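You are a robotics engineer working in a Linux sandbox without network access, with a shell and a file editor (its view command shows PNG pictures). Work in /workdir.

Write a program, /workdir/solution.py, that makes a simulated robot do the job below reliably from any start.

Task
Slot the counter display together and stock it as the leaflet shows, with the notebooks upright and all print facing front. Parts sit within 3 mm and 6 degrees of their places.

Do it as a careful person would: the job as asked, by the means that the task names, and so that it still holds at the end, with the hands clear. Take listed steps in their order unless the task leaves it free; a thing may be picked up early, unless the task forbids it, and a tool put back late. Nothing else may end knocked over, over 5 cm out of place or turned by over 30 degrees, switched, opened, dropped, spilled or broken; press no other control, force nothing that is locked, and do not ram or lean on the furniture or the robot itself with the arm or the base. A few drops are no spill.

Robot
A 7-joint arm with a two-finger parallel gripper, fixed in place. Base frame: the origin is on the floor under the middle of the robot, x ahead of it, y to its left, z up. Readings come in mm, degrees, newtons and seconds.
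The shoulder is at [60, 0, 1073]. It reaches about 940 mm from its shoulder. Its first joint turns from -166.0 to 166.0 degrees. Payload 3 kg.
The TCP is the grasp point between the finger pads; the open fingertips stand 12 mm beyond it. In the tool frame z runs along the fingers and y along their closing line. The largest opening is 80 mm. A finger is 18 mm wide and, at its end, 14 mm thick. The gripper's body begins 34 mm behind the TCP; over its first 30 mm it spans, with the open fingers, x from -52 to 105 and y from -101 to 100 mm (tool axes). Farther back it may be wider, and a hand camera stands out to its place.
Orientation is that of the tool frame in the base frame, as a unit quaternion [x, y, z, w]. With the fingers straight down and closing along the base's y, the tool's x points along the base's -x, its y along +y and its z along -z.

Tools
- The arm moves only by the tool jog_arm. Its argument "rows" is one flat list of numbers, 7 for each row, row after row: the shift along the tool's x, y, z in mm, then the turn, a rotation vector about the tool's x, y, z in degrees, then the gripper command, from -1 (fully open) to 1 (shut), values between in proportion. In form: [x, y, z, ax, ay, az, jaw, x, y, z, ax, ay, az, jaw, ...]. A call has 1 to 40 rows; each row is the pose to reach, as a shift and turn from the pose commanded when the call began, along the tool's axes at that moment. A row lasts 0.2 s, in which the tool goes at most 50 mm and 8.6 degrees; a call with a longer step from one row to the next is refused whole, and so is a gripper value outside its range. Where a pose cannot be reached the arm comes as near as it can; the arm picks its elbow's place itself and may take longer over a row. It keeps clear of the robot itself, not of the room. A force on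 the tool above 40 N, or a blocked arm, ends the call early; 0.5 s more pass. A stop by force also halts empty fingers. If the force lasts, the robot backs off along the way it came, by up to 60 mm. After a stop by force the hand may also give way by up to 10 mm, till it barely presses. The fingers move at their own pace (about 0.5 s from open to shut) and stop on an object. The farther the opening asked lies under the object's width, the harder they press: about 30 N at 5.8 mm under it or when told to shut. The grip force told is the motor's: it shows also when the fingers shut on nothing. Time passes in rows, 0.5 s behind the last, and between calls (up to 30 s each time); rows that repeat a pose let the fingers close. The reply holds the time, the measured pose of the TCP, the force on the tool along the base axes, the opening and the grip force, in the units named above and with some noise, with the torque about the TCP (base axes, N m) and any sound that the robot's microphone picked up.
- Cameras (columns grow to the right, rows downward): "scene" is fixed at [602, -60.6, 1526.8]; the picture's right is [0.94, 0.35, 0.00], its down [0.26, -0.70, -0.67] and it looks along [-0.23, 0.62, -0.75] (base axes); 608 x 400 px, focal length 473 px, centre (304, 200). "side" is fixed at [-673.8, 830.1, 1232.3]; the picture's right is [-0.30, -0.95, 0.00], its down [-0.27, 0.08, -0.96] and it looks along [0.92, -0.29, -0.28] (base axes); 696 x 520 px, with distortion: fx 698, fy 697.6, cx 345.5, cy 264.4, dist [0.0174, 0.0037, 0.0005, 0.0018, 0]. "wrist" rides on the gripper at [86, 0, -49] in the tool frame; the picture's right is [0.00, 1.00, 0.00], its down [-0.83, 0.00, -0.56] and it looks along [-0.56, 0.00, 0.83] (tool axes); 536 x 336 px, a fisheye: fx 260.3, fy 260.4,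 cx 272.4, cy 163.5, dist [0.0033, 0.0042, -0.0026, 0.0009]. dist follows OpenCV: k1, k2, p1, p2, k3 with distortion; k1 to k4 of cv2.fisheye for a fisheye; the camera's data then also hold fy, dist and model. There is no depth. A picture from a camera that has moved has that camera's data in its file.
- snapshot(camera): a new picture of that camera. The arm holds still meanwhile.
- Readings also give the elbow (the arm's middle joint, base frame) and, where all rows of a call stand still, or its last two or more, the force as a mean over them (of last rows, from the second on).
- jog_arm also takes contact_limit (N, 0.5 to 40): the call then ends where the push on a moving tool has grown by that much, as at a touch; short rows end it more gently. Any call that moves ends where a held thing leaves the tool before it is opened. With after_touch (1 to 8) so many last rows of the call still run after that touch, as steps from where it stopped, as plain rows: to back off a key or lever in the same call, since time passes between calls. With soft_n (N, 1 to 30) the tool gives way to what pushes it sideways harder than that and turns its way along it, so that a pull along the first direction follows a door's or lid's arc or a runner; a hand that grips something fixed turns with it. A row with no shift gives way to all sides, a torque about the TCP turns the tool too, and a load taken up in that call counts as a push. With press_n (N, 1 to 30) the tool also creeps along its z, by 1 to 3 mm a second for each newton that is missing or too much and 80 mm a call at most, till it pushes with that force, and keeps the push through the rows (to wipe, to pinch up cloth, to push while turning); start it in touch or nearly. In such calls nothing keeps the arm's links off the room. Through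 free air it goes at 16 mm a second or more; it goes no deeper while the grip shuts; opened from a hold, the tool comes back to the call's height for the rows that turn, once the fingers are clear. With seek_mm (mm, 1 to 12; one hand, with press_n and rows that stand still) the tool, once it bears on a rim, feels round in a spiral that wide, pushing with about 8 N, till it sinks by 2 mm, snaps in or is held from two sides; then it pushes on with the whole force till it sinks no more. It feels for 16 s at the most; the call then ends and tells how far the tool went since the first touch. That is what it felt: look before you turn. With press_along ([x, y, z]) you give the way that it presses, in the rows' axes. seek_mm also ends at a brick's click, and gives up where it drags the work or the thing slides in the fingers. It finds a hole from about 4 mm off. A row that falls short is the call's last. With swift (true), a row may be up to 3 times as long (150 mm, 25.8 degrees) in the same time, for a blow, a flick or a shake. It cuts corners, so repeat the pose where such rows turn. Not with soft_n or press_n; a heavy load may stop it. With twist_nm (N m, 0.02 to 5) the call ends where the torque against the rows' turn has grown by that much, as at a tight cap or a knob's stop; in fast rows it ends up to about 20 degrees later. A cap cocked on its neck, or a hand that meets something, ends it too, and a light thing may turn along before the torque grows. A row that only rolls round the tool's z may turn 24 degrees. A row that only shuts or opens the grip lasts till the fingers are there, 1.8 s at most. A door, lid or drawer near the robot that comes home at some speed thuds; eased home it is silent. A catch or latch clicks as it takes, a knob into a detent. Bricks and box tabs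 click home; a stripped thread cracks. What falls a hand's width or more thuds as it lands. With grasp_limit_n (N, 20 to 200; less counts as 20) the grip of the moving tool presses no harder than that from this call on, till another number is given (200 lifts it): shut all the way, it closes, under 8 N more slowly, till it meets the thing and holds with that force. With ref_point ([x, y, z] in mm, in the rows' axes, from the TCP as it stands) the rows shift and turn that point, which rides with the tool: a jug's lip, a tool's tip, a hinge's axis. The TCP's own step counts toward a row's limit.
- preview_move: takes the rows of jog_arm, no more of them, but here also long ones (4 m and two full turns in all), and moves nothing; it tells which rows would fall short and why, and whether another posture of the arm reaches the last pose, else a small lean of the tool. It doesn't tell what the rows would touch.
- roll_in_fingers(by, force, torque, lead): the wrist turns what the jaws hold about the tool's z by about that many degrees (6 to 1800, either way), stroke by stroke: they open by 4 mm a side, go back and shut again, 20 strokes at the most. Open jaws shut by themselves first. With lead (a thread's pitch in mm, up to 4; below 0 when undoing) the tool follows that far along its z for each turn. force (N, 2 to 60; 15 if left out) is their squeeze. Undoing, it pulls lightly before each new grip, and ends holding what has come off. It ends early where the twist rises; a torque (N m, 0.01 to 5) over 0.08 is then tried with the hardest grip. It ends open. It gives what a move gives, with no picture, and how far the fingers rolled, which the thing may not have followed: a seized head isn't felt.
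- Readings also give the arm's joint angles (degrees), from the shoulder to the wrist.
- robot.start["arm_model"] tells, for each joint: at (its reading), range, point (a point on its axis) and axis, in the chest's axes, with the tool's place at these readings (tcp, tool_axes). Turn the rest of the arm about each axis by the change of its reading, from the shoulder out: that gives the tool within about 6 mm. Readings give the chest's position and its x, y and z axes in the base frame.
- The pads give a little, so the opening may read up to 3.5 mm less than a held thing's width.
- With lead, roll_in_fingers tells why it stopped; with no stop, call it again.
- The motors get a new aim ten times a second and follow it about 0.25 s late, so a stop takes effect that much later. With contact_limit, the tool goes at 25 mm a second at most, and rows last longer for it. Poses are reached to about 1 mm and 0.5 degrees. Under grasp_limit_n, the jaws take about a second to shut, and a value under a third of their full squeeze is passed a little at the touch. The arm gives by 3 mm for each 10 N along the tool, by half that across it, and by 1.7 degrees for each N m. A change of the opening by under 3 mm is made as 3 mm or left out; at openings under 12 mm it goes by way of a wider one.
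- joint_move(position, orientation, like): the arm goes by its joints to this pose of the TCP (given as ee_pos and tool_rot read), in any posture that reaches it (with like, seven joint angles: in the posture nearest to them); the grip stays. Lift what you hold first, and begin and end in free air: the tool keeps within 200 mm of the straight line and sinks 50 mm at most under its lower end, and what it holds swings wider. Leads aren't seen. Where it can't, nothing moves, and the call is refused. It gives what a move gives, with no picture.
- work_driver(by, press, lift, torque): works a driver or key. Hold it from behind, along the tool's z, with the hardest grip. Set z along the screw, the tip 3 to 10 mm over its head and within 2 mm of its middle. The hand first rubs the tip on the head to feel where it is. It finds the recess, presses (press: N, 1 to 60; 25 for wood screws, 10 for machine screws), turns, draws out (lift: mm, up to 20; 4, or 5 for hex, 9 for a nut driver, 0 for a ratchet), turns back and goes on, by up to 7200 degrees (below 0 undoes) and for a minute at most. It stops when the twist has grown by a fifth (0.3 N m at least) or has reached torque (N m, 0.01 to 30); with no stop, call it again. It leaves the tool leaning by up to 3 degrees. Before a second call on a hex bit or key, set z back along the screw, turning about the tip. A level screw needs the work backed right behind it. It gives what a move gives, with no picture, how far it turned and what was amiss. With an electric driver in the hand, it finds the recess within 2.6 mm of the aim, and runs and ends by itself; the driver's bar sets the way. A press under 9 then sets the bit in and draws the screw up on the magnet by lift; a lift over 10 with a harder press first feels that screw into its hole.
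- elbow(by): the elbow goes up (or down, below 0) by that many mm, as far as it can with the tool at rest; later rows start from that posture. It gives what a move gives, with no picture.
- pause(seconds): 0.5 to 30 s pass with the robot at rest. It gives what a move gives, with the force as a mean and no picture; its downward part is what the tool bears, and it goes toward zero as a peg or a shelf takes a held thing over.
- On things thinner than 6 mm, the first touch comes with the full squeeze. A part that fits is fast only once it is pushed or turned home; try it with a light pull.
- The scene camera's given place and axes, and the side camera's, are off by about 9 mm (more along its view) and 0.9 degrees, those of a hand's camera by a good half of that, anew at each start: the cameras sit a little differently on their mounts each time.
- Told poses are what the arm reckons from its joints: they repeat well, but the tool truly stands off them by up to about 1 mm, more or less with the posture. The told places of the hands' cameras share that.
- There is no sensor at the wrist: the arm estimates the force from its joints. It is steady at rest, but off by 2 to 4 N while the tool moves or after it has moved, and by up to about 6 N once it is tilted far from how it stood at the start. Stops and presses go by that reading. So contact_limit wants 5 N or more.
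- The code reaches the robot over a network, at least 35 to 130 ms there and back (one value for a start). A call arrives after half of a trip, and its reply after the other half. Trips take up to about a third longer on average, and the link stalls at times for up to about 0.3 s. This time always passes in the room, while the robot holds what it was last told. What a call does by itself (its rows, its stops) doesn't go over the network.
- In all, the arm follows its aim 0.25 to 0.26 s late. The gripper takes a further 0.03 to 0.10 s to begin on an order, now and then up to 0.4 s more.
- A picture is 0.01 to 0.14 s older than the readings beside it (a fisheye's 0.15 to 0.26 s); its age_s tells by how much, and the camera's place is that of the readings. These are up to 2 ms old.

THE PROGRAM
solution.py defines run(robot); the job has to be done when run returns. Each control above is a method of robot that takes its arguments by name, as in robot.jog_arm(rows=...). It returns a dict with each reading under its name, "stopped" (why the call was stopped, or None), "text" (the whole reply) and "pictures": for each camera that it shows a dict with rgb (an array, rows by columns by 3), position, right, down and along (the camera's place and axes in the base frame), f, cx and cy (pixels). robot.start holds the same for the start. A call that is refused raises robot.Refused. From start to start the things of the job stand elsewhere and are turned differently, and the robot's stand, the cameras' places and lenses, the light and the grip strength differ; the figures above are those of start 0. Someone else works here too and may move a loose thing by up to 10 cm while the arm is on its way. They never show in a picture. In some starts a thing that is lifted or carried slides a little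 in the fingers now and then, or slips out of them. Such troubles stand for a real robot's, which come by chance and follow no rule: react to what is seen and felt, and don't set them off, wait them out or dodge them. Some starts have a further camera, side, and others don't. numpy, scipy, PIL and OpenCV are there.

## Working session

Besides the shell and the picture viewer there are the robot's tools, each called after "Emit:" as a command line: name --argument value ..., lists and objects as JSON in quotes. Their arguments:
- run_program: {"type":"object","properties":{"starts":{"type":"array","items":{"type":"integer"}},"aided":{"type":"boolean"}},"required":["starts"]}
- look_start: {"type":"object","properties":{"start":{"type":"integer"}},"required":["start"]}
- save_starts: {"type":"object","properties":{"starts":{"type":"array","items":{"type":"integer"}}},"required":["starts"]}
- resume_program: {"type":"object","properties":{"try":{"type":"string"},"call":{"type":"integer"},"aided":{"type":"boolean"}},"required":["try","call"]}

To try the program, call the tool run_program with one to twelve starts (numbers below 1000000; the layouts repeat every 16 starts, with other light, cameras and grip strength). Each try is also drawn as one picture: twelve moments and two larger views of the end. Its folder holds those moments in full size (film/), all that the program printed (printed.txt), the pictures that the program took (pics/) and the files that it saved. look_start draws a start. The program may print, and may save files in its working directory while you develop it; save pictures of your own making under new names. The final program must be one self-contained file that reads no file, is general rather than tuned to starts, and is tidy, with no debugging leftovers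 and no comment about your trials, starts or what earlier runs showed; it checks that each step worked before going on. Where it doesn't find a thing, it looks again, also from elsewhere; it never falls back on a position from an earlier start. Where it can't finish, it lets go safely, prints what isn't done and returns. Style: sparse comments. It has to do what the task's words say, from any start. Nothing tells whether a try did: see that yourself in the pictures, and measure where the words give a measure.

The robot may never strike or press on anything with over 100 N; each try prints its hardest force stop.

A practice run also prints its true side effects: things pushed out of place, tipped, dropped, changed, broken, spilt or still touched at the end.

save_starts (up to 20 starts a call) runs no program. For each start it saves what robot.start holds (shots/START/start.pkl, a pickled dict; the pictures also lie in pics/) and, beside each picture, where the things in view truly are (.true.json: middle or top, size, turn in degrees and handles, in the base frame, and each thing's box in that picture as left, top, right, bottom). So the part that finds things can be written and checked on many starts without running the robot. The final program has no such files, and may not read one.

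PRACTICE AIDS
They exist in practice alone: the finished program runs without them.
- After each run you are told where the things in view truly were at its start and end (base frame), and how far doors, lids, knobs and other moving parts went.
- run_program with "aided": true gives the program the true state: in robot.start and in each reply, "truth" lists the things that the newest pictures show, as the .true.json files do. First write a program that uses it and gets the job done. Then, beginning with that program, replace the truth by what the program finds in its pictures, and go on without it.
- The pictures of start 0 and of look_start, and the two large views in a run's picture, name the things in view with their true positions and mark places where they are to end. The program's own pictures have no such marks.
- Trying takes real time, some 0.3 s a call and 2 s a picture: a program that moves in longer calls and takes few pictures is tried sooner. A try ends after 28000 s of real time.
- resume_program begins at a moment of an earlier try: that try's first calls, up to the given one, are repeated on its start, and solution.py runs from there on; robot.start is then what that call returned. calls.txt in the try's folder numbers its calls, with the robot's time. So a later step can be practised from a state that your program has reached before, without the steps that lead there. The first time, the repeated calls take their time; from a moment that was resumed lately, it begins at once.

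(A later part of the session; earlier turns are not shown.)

View /workdir/tmp/a.png

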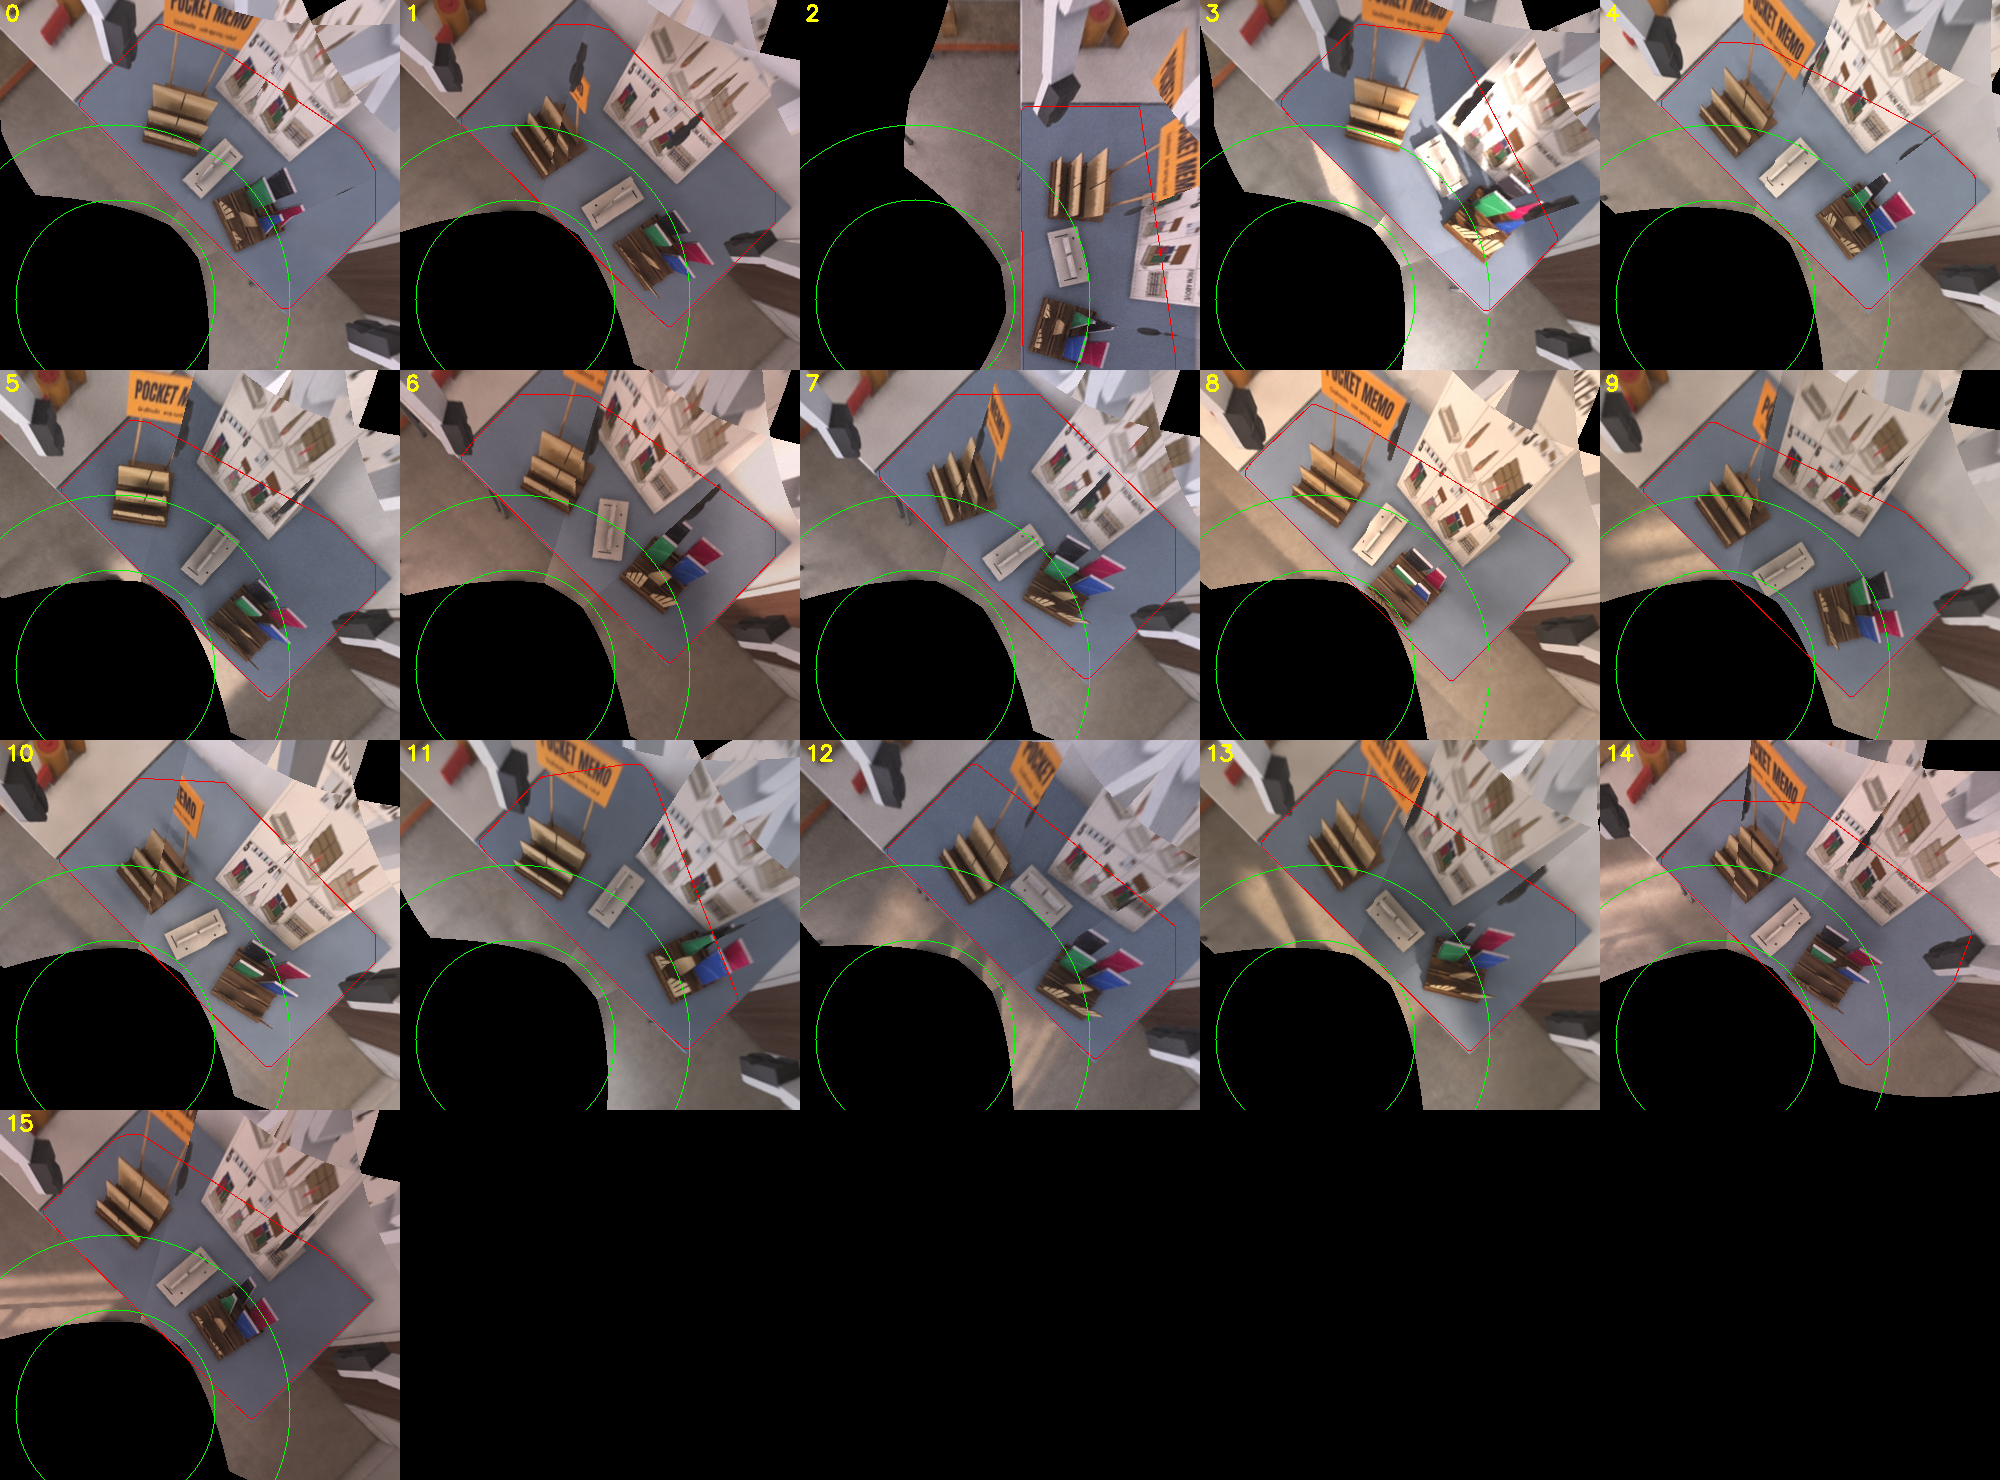

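```bash
cd /workdir/dev; wc -l p?_*.py; cat p1_geo.py p2_vis.py
```

```text
  304 p1_geo.py
  197 p2_vis.py
  137 p3_find.py
  211 p3_loose.py
  222 p4_arm.py
  538 p5_job.py
  285 p6_rescue.py
   55 p7_run.py
 1949 total
"""Slots the counter display together and stocks it, guided by the wrist camera.

Lengths are mm and angles degrees. A part's own frame has x along its width, y through
its thickness (print faces -y) and z up from its foot.
"""
import functools
import itertools

import cv2
import numpy as np
from scipy.ndimage import gaussian_filter1d
from scipy.spatial import ConvexHull, cKDTree
from scipy.spatial.transform import Rotation

TABLE = 740.0
SHOULDER = np.array([60.0, 0.0, 1073.0])

# Colours as they look beside the table's, which gives the white balance.
COLOURS = {
    "table": (110, 114, 126), "plinth": (190, 172, 160), "slot": (55, 47, 43), "face": (205, 165, 124),
    "edge": (116, 86, 66), "holder": (86, 63, 50), "orange": (245, 155, 70), "post": (185, 143, 113),
    "green": (72, 145, 100), "blue": (70, 92, 168), "red": (172, 46, 84), "black": (60, 56, 61),
    "pages": (190, 174, 178), "paper": (225, 205, 198), "pad": (60, 57, 58), "finger": (190, 182, 184),
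}
MATERIALS = list(COLOURS)
PALETTE = np.array(list(COLOURS.values()), np.float32)


# ---------------------------------------------------------------- poses

def pose(shift=(0, 0, 0), turn=(0, 0, 0)):
    m = np.eye(4)
    m[:3, :3] = Rotation.from_rotvec(np.asarray(turn, float), degrees=True).as_matrix()
    m[:3, 3] = shift
    return m


def standing(x, y, z, yaw=0.0):
    return pose((x, y, z), (0, 0, yaw))


def shifted(m, x=0.0, y=0.0, z=0.0):
    return pose((x, y, z)) @ m


def inverse(m):
    return np.linalg.inv(m)


def carry(m, points):
    return np.asarray(points, float) @ m[:3, :3].T + m[:3, 3]


def twist(m):
    return np.r_[m[:3, 3], Rotation.from_matrix(m[:3, :3]).as_rotvec(degrees=True)]


def heading(m):
    return np.degrees(np.arctan2(m[1, 0], m[0, 0]))


def bearing(p):
    return np.degrees(np.arctan2(p[1] - SHOULDER[1], p[0] - SHOULDER[0]))


def radius(p):
    return np.hypot(p[0] - SHOULDER[0], p[1] - SHOULDER[1])


def polar(azimuth, r, z):
    a = np.radians(azimuth)
    return np.array([SHOULDER[0] + r * np.cos(a), SHOULDER[1] + r * np.sin(a), z])


def wrap(angle):
    return (angle + 180) % 360 - 180


def unit(v):
    return v / (np.linalg.norm(v, axis=-1, keepdims=True) + 1e-9)


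# ---------------------------------------------------------------- shapes

class Solid:
    """A convex piece; its faces across y have one material, the others another."""
    PLANES = 14

    def __init__(self, corners, face, rim=None):
        self.corners = np.array(corners, float)
        equations = ConvexHull(self.corners).equations
        planes = equations[np.unique(equations.round(3) + 0.0, axis=0, return_index=True)[1]]
        on = np.abs(self.corners @ planes[:, :3].T + planes[:, 3]) < 1e-3
        self.edges = [(self.corners[i], self.corners[j])
                      for i, j in itertools.combinations(range(len(on)), 2) if (on[i] & on[j]).sum() > 1]
        self.planes = planes[np.arange(self.PLANES) % len(planes)]
        self.material = np.where(np.abs(self.planes[:, 1]) > 0.99, MATERIALS.index(face), MATERIALS.index(rim or face))


def plate(outline, y=(-2, 2), face="face", rim="edge"):
    return Solid([(x, side, z) for x, z in outline for side in y], face, rim)


def block(x, y, z, face, rim=None):
    return Solid(list(itertools.product(x, y, z)), face, rim)


def peg(x, y, rings, material, sides=12):
    turns = (np.arange(sides) + 0.5) * 2 * np.pi / sides
    return Solid([(x + r * np.cos(a), y + r * np.sin(a), z) for r, z in rings for a in turns], material)


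def mirrored(outline):
    return [[(side * x, z) for x, z in outline] for side in (-1, 1)]


SLOT_X, SLOT_Y, HOLE_X, HOLE_Y, PLINTH_TOP = 90.0, -13.0, 60.0, 32.0, 22.0
PITCH, GAP = 17.0, 2.25
POST_Y = 5.75


def plinth_shape():
    top = (PLINTH_TOP, PLINTH_TOP + 0.02)
    solids = [block((-112, 112), (-55, 55), (0, PLINTH_TOP), "plinth")]
    for s in (-1, 1):
        solids += [block((s * 5, s * 84), (-9.5, 0.5), (PLINTH_TOP, 52), "plinth"),
                   block((s * SLOT_X - 2.3, s * SLOT_X + 2.3), (SLOT_Y - 25.3, SLOT_Y + 25.3), top, "slot"),
                   peg(s * HOLE_X, HOLE_Y, [(4.3, z) for z in top], "slot")]
    return solids


def side_shape():
    a, b = PITCH - GAP, PITCH + GAP
    return [plate(outline) for outline in (
        [(-23.5, 0), (23.5, 0), (25, 1.5), (25, 14), (-25, 14), (-25, 1.5)],
        [(-34, 14), (34, 14), (34, 34), (-34, 34)],
        [(-34, 34), (-b, 34), (-b, 68), (-b - 1, 72.6), (-34, 52)],
        [(-a, 34), (-GAP, 34), (-GAP, 93), (-GAP - 1, 98), (1 - a, 82.4), (-a, 76)],
        [(GAP, 34), (a, 34), (a, 113), (a - 1, 118), (10, 118), (GAP + 1, 107.9), (GAP, 102)],
        [(b, 34), (34, 34), (34, 118), (b + 1, 118), (b, 113)])]


def cross_shape(height):
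    a, b = SLOT_X - GAP, SLOT_X + GAP
    outlines = [[(1 - a, 0), (a - 1, 0), (a, 4), (a, 20), (-a, 20), (-a, 4)],
                [(-104, 20), (104, 20), (104, 36), (-104, 36)]]
    outlines += mirrored([(b + 1, 0), (104, 0), (104, 20), (b, 20), (b, 4)])
    outlines += mirrored([(GAP, 36), (104, 36), (104, height - 5), (99, height), (GAP + 1, height), (GAP, height - 4)])
    return [plate(outline) for outline in outlines]


def divider_shape():
    a, b = PITCH - GAP, PITCH + GAP
    outlines = [[(-30, 16), (30, 16), (30, 105), (0, 105), (-30, 40)]]
    outlines += mirrored([(b + 1, 0), (30, 0), (30, 16), (b, 16), (b, 4)])
    outlines += mirrored([(GAP + 1, 0), (a - 1, 0), (a, 4), (a, 16), (GAP, 16), (GAP, 4)])
    return [plate(outline) for outline in outlines]


def notebook_shape(colour):
    layers = ((-4.05, -3.7), colour), ((-3.7, 3.7), "pages"), ((3.7, 4.05), colour)
    return [block((-34.5, 40.3), y, (0, 127), material) for y, material in layers]


def header_shape():
    solids = [block((-95, 95), (-2 - POST_Y, 2 - POST_Y), (178, 244), "orange")]
    for x in (-HOLE_X, HOLE_X):
        solids += [peg(x, 0, [(3.9, 4), (3.9, 214)], "post", 8), peg(x, 0, [(2, 0), (3.9, 4)], "post", 8)]
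    return solids


def holder_shape(grooves):
    solids = [block((-112, 112), (-110, 110), (0, 8), "holder")]
    for y, width in grooves:
        solids += [block((-108, 108), (y + s * width / 2, y + s * (width / 2 + 8)), (8, 24), "holder") for s in (-1, 1)]
    return solids


def leaflet_shape():
    lean = pose(turn=(-30, 0, 0))
    return [Solid(carry(lean, list(itertools.product((-213, 213), (0, 3), (0, 305)))), "paper")]


def finger_shape(opening):
    solids, g = [], opening / 2
    for s in (-1, 1):
        shank = ((8.1, -6), (15, -6), (18, -21), (27, -21), (18, -40), (27, -40))
        solids += [block((-8.45, 8.45), (s * g, s * (g + 9.4)), (-5.95, 9.45), "pad"),
                   block((-8.45, 8.45), (s * (g + 9.4), s * (g + 14)), (-5.95, 9.45), "finger"),
                   Solid([(x, s * (g + y), z) for x in (-8.45, 8.45) for y, z in shank[:4]], "finger"),
                   Solid([(x, s * (g + y), z) for x in (-10, 10) for y, z in shank[2:]], "finger")]
    return solids


class Body:
    """A rigid thing, posed in its parent's frame. It may stand off its rest pose by about play."""

    def __init__(self, name, solids, parent=None, rest=None, play=(0.6, 0.3, 0.2, 1.5, 0.2, 0.2)):
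        self.name, self.play, self.colour = name, play, MATERIALS[solids[0].material[np.abs(solids[0].planes[:, 1]).argmax()]]
        self.put(parent, rest)
        self.reshape(solids)

    def put(self, parent, rest):
        self.parent, self.rest, self.local = parent, rest, rest

    def reshape(self, solids):
        self.solids = solids
        self.planes = np.array([s.planes for s in solids])
        self.material = np.array([s.material for s in solids])
        self.corners = np.vstack([s.corners for s in solids])
        self.middle = (self.corners.min(0) + self.corners.max(0)) / 2
        self.edges = np.array([(a, b) for s in solids for a, b in s.edges if np.linalg.norm(b - a) > 1.5])
        self.skin = self.surface()

    def edge_points(self, eye, spacing, near):
        """Points along the edges with their directions, about spacing radians apart as seen from eye or from near."""
        a, b = self.edges[:, 0], self.edges[:, 1]
        eye = carry(inverse(self.world), eye)
        angle = np.minimum(np.linalg.norm(unit(a - eye) - unit(b - eye), axis=1), np.linalg.norm(a - b, axis=1) / near) / spacing
        count = np.where(angle > 0.3, np.ceil(angle).astype(int) + 1, 0)
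        edge = np.repeat(np.arange(len(a)), count)
        share = (np.arange(len(edge)) - (np.cumsum(count) - count)[edge] + 1) / (count[edge] + 1)
        return a[edge] + share[:, None] * (b - a)[edge], unit(b - a)[edge]

    def surface(self, spacing=7.0):
        points = []
        for solid in self.solids:
            for a, b, c in solid.corners[ConvexHull(solid.corners).simplices]:
                n, m = (int(np.linalg.norm(d - a) / spacing * 2) + 1 for d in (b, c))
                u, v = np.meshgrid(np.linspace(0, 1, n + 1), np.linspace(0, 1, m + 1))
                points.append((a + u[..., None] * (b - a) + v[..., None] * (c - a))[u + v < 1.001])
        points = np.vstack(points)
        return points[np.unique(np.floor(points / spacing), axis=0, return_index=True)[1]]

    @property
    def world(self):
        return self.local if self.parent is None else self.parent.world @ self.local

    def within(self, other):
        return self is other or (self.parent is not None and self.parent.within(other))


def cast(bodies, origin, rays):
    """Follows unit rays to the first surface: its distance, body, material and normal."""
    down = np.minimum(rays[:, 2], -1e-3)
    depth = (TABLE - origin[2]) / down
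    owner, material = np.full(len(rays), -1), np.zeros(len(rays), int)
    normal = np.tile([0.0, 0.0, 1.0], (len(rays), 1))
    for index, body in enumerate(bodies):
        m = body.world
        start, along = carry(inverse(m), origin), rays @ m[:3, :3] + 1e-12
        t0, t1 = (body.corners.min(0) - start) / along, (body.corners.max(0) - start) / along
        near = np.flatnonzero(np.maximum(np.minimum(t0, t1).max(1), 0) <= np.maximum(t0, t1).min(1))
        if not len(near):
            continue
        slope = np.einsum("ni,spi->nsp", along[near], body.planes[..., :3])
        t = -(body.planes[..., :3] @ start + body.planes[..., 3]) / slope
        entries = np.where(slope < 0, t, -np.inf)
        entry = entries.max(2)
        entry[(entry <= 0) | (entry > np.where(slope > 0, t, np.inf).min(2))] = np.inf
        solid, row = entry.argmin(1), np.arange(len(near))
        first = entry[row, solid] < depth[near]
        hit, solid, row = near[first], solid[first], row[first]
        face = entries[row, solid].argmax(1)
        depth[hit], owner[hit], material[hit] = entry[row, solid], index, body.material[solid, face]
        normal[hit] = body.planes[solid, face, :3] @ m[:3, :3].T
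    return depth, owner, material, normal


class Scene:
    """What is known of the work place."""

    def __init__(self):
        self.plinth = Body("plinth", plinth_shape())
        self.book_holder = Body("book holder", holder_shape([(-90, 4.8), (-35, 4.8), (25, 9.6), (90, 9.6)]))
        self.board_holder = Body("board holder", holder_shape([(-90, 4.8), (-35, 4.8), (25, 4.8)])
                                 + [block((-80, 80), (75.5, 105), (8, 40), "holder")])
        self.leaflet = Body("leaflet", leaflet_shape())
        self.hand, self.opening, self.table = Body("hand", finger_shape(0)), -1, None
        books, boards = self.book_holder, self.board_holder
        self.sides = [Body("side board", side_shape(), books, standing(x, -90, 8)) for x in (-58, 58)]
        self.divider = Body("divider", divider_shape(), books, standing(0, -35, 8))
        self.notebooks = [Body(colour + " notebook", notebook_shape(colour), books, standing(x, y, 8), (1.5, 1, 0.2, 1.5, 0.2, 1))
                          for colour, x, y in (("green", -57, 25), ("blue", 57, 25), ("black", -57, 90), ("red", 57, 90))]
        self.boards = [Body(name + " cross board", cross_shape(height), boards, standing(0, y, 8))
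                       for name, height, y in (("low", 48, -90), ("medium", 74, -35), ("tall", 100, 25))]
        self.header = Body("header", header_shape(), boards, standing(0, 90, 8), (1, 1, 1, 1.5, 0.3, 0.5))
        self.parts = self.sides + self.boards + [self.divider] + self.notebooks + [self.header]
        self.bases = [self.plinth, books, boards, self.leaflet]

    def set_hand(self, where, opening):
        if opening != self.opening:
            self.hand.reshape(finger_shape(opening))
            out = np.abs(self.hand.edges[..., 1]).max(1) - opening / 2
            self.hand.edges = self.hand.edges[(out > 1) & (out < 10)]  # only the pads' outer edges are sharp
            self.opening = opening
        self.hand.local = where

    def known(self):
        return [b for b in self.bases + self.parts + [self.hand]
                if b.local is not None and (b.parent is None or b.parent.local is not None)]

    def group(self, base):
        return [b for b in self.bases + self.parts if b.within(base)]


# ---------------------------------------------------------------- seeing

class Lens:
    """The wrist camera's error on its mount, as a pose in the camera's frame."""

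    def __init__(self):
        self.local, self.rest = np.eye(4), None


class View:
    """One picture of the wrist camera, with the pose of the hand that took it."""

    def __init__(self, picture, lens, hand, opening):
        self.image = picture["rgb"].astype(np.float32)
        self.lens, self.hand, self.opening = lens, hand, opening
        self.told = pose(picture["position"])
        u, _, vt = np.linalg.svd(np.array([picture["right"], picture["down"], picture["along"]], float).T)
        self.told[:3, :3] = u @ vt
        self.focal = np.array([picture["f"], picture.get("fy", picture["f"])])
        self.centre = np.array([picture["cx"], picture["cy"]])
        self.dist = picture["dist"]

    @property
    def camera(self):
        return self.told @ self.lens.local

    def project(self, points):
        q = carry(inverse(self.camera), points)
        r = np.hypot(q[..., 0], q[..., 1]) + 1e-9
        angle = np.arctan2(r, q[..., 2])
        bent = angle * np.polyval(list(self.dist[::-1]) + [1], np.minimum(angle, 1.3) ** 2)
        return q[..., :2] * (bent / r)[..., None] * self.focal + self.centre

    def rays(self, uv):
        q = (uv - self.centre) / self.focal
        angle = bent = np.linalg.norm(q, axis=-1, keepdims=True)
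        for _ in range(3):
            angle = bent / np.polyval(list(self.dist[::-1]) + [1], angle ** 2)
        return np.concatenate([unit(q) * np.sin(angle), np.cos(angle)], -1) @ self.camera[:3, :3].T

    def inside(self, uv, margin=4):
        height, width = self.image.shape[:2]
        in_circle = np.linalg.norm((uv - self.centre) / self.focal, axis=-1) < 1.02
        return in_circle & (uv > margin).all(-1) & (uv < (width - 1 - margin, height - 1 - margin)).all(-1)

    def sample(self, uv, image=None):
        uv = uv.astype(np.float32)
        return cv2.remap(self.image if image is None else image, uv[..., 0], uv[..., 1], cv2.INTER_LINEAR,
                         borderMode=cv2.BORDER_REPLICATE)


class Edges:
    """The edges that some bodies should show in a view, and the picture's profile across each.

    Offsets are in pixels, which are widened for what is closer than NEAR unless the hand holds it.
    """
    STEP, NEAR = 0.25, 140.0

    def __init__(self, scene, view, bodies, reach):
        self.view, self.bodies, self.hand = view, bodies, scene.hand
        scene.set_hand(view.hand, view.opening)
        eye, pixel = view.camera[:3, 3], 1 / view.focal[0]
        near = np.array([1 if b.within(scene.hand) else self.NEAR for b in bodies])
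        samples = [b.edge_points(eye, 4 * pixel, n) for b, n in zip(bodies, near)]
        self.owner = np.concatenate([np.full(len(p), k) for k, (p, _) in enumerate(samples)])
        self.local = np.vstack([p for p, _ in samples])
        tangent = np.vstack([t @ b.world[:3, :3].T for b, (_, t) in zip(bodies, samples)])
        points = self.points()
        across = np.cross(unit(points - eye), tangent)
        keep = np.flatnonzero(view.inside(view.project(points)) & (np.linalg.norm(across, axis=1) > 0.1))
        points, across, tangent = points[keep], unit(across[keep]), tangent[keep]

        distance, rays, known = np.linalg.norm(points - eye, axis=1), unit(points - eye), scene.known()
        scale = np.maximum(near[self.owner[keep]] / distance, 1)[:, None]
        seen = cast(known, eye, rays)[0] > distance - 0.5
        sides = (cast(known, eye, unit(rays + k * pixel * scale * across)) for k in (-0.9, 0.9))
        depths, _, materials, normals = zip(*sides)
        seen &= np.abs(np.array(depths) - distance).min(0) < 6 * pixel * scale[:, 0] * distance
        left, right = (PALETTE[m] * (0.78 + 0.22 * n[:, 2:].clip(-0.5, 1)) for m, n in zip(materials, normals))
        crease = materials[0] == materials[1]
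        change = np.where(crease[:, None], 0.2 * left * ((normals[0] * normals[1]).sum(1) < 0.6)[:, None], right - left)
        contrast = np.linalg.norm(change, axis=1) / ((left + right).mean(1) / 2 + 15)
        use = seen & (contrast > 0.2)
        self.owner, self.local = self.owner[keep[use]], self.local[keep[use]]
        points, across, tangent, change, contrast, crease, scale = (
            v[use] for v in (points, across, tangent, change, contrast, crease, scale))
        self.weight = np.minimum(contrast / 0.8, 1)

        self.uv = view.project(points)
        along = unit(view.project(points + 0.1 * tangent) - self.uv)
        normal = along[:, ::-1] * (-1, 1)
        normal *= np.sign(((view.project(points + 0.1 * across) - self.uv) * normal).sum(1))[:, None]
        self.normal, self.offsets = normal / scale, np.arange(-reach - 3, reach + 3.01, self.STEP)
        self.slope = self.strength = np.zeros((0, len(self.offsets)))
        if len(points):
            track = self.uv[:, None] + self.offsets[:, None] * (normal * scale)[:, None]
            profile = sum(view.sample(track + k * along[:, None]) for k in (-0.8, 0, 0.8)) / 3
            gradient = gaussian_filter1d(profile, 0.6 / self.STEP, axis=1, order=1) / self.STEP
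            level = gaussian_filter1d(profile.mean(2), 1.5 / self.STEP, axis=1) + 15
            self.slope = (gradient * unit(change)[:, None]).sum(2)
            self.slope[crease] = np.abs(self.slope[crease])
            agreement = (self.slope / (np.linalg.norm(gradient, axis=2) + 1e-3)).clip(0, 1)
            self.strength = (self.slope * agreement / level / contrast[:, None] / 0.2).clip(0, 1) * view.inside(track, 1)

    def points(self):
        self.hand.local, points = self.view.hand, np.zeros_like(self.local)
        for k, body in enumerate(self.bodies):
            points[self.owner == k] = carry(body.world, self.local[self.owner == k])
        return points

    def shifts(self):
        return ((self.view.project(self.points()) - self.uv) * self.normal).sum(1)

    def jacobian(self, thing, pivot):
        """Pixels across each edge for each mm and degree that a body, or the lens, moves in its frame."""
        points = self.points()
        if isinstance(thing, Lens):
            frame, follows = self.view.camera, -np.ones(len(points))
        else:
            frame, follows = thing.world @ pose(pivot), np.array([b.within(thing) for b in self.bodies])[self.owner]
        here = self.view.project(points)
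        slopes = np.stack([((self.view.project(points + 0.01 * axis) - here) * self.normal).sum(1) * 100
                           for axis in frame[:3, :3].T], 1)
        arms = carry(inverse(frame), points)
        return np.c_[slopes, np.radians(np.cross(arms, slopes))] * follows[:, None]

    def match(self, window):
        """The nearest fitting edge in the picture for each point: its offset and how sure it is."""
        slope, expected = self.slope, self.shifts()
        peak = np.zeros(slope.shape, bool)
        peak[:, 1:-1] = (slope[:, 1:-1] >= slope[:, :-2]) & (slope[:, 1:-1] > slope[:, 2:])
        away = (self.offsets - expected[:, None]) / window
        best = (peak * self.strength * np.exp(-away ** 2 / 2) * (np.abs(away) < 2)).argmax(1).clip(1, slope.shape[1] - 2)
        row = np.arange(len(best))
        a, b, c = (slope[row, best + k] for k in (-1, 0, 1))
        found = self.offsets[best] + self.STEP * (0.5 * (a - c) / np.minimum(a - 2 * b + c, -1e-6)).clip(-1, 1)
        sure = self.strength[row, best] * peak[row, best] * (np.abs(away[row, best]) < 2)
        return found, np.where(sure > 0.2, sure, 0)

    def support(self, body=None):
        """The share of the expected edges that the picture shows where they should be."""
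        found, sure = self.match(1.0)
        weight = self.weight * (1 if body is None else self.owner == self.bodies.index(body))
        good = (sure > 0.25) & (np.abs(found - self.shifts()) < 0.9)
        return (weight * good).sum() / (weight.sum() + 2)


def nudge(thing, step, pivot=(0, 0, 0)):
    thing.local = thing.local @ pose(pivot) @ pose(step[:3], step[3:]) @ pose(-np.asarray(pivot))


def search(scene, view, body, spans, pivot=(0, 0, 0), reach=24):
    """Moves a body to where its edges fit best, within spans of shift and turn."""
    edges = Edges(scene, view, scene.group(body), reach)
    if len(edges.uv) < 8:
        return
    pick = np.linspace(0, len(edges.uv) - 1, min(len(edges.uv), 500)).astype(int)
    jacobian = edges.jacobian(body, pivot)[pick]
    pixels = np.sqrt((jacobian ** 2).mean(0)) * spans
    axes = [np.linspace(-s, s, 2 * int(np.clip(np.ceil(n / 0.9), 1, 14)) + 1) if s else [0] for s, n in zip(spans, pixels)]
    steps = np.array(list(itertools.product(*axes)), np.float32)
    strength = gaussian_filter1d(edges.strength[pick], 0.5 / edges.STEP, axis=1) * edges.weight[pick, None]
    strength[:, [0, -1]] = 0
    index = np.rint((steps @ jacobian.T.astype(np.float32) - edges.offsets[0]) / edges.STEP).astype(np.int32)
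    score = strength[np.arange(len(pick)), index.clip(0, len(edges.offsets) - 1)].sum(1)
    score *= 1 - 0.04 * np.linalg.norm(steps / np.maximum(spans, 1e-6), axis=1)
    nudge(body, steps[score.argmax()], pivot)


def offset(thing, pivot=(0, 0, 0)):
    """How far a part is shifted at pivot, and turned, from its rest pose."""
    return twist(pose(-np.asarray(pivot)) @ inverse(thing.rest) @ thing.local @ pose(pivot))


def refine(scene, views, freedom, windows=(2.0, 1.0, 0.7), pivot=(0, 0, 0), also=()):
    """Fits poses to the edges in the views. freedom gives each thing's likely error in shift and turn."""
    things = list(freedom)
    bodies = [b for b in scene.known() if any(b.within(t) for t in things)] + list(also)
    sigma = np.maximum(np.concatenate([freedom[t] for t in things]), 1e-3)
    total = np.concatenate([np.zeros(6) if t.rest is None else offset(t, pivot) for t in things])
    for window in windows:
        sets = [Edges(scene, view, bodies, 2 * window + 1) for view in views]
        jacobian = np.vstack([np.hstack([e.jacobian(t, pivot) for t in things]) for e in sets])
        matches = [e.match(window) for e in sets]
        gap = np.concatenate([found for found, _ in matches])
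        weight = np.concatenate([sure * e.weight for (_, sure), e in zip(matches, sets)])
        step = np.zeros(len(sigma))
        for _ in range(6):
            w = weight / (1 + ((gap - jacobian @ step) / (0.5 * window)) ** 2) / 0.6 ** 2
            normal = jacobian.T @ (jacobian * w[:, None]) + np.diag(sigma ** -2)
            step = np.linalg.solve(normal, jacobian.T @ (w * gap) - total / sigma ** 2)
        total += step
        for thing, part in zip(things, step.reshape(-1, 6)):
            nudge(thing, part, pivot)
    return sets
```

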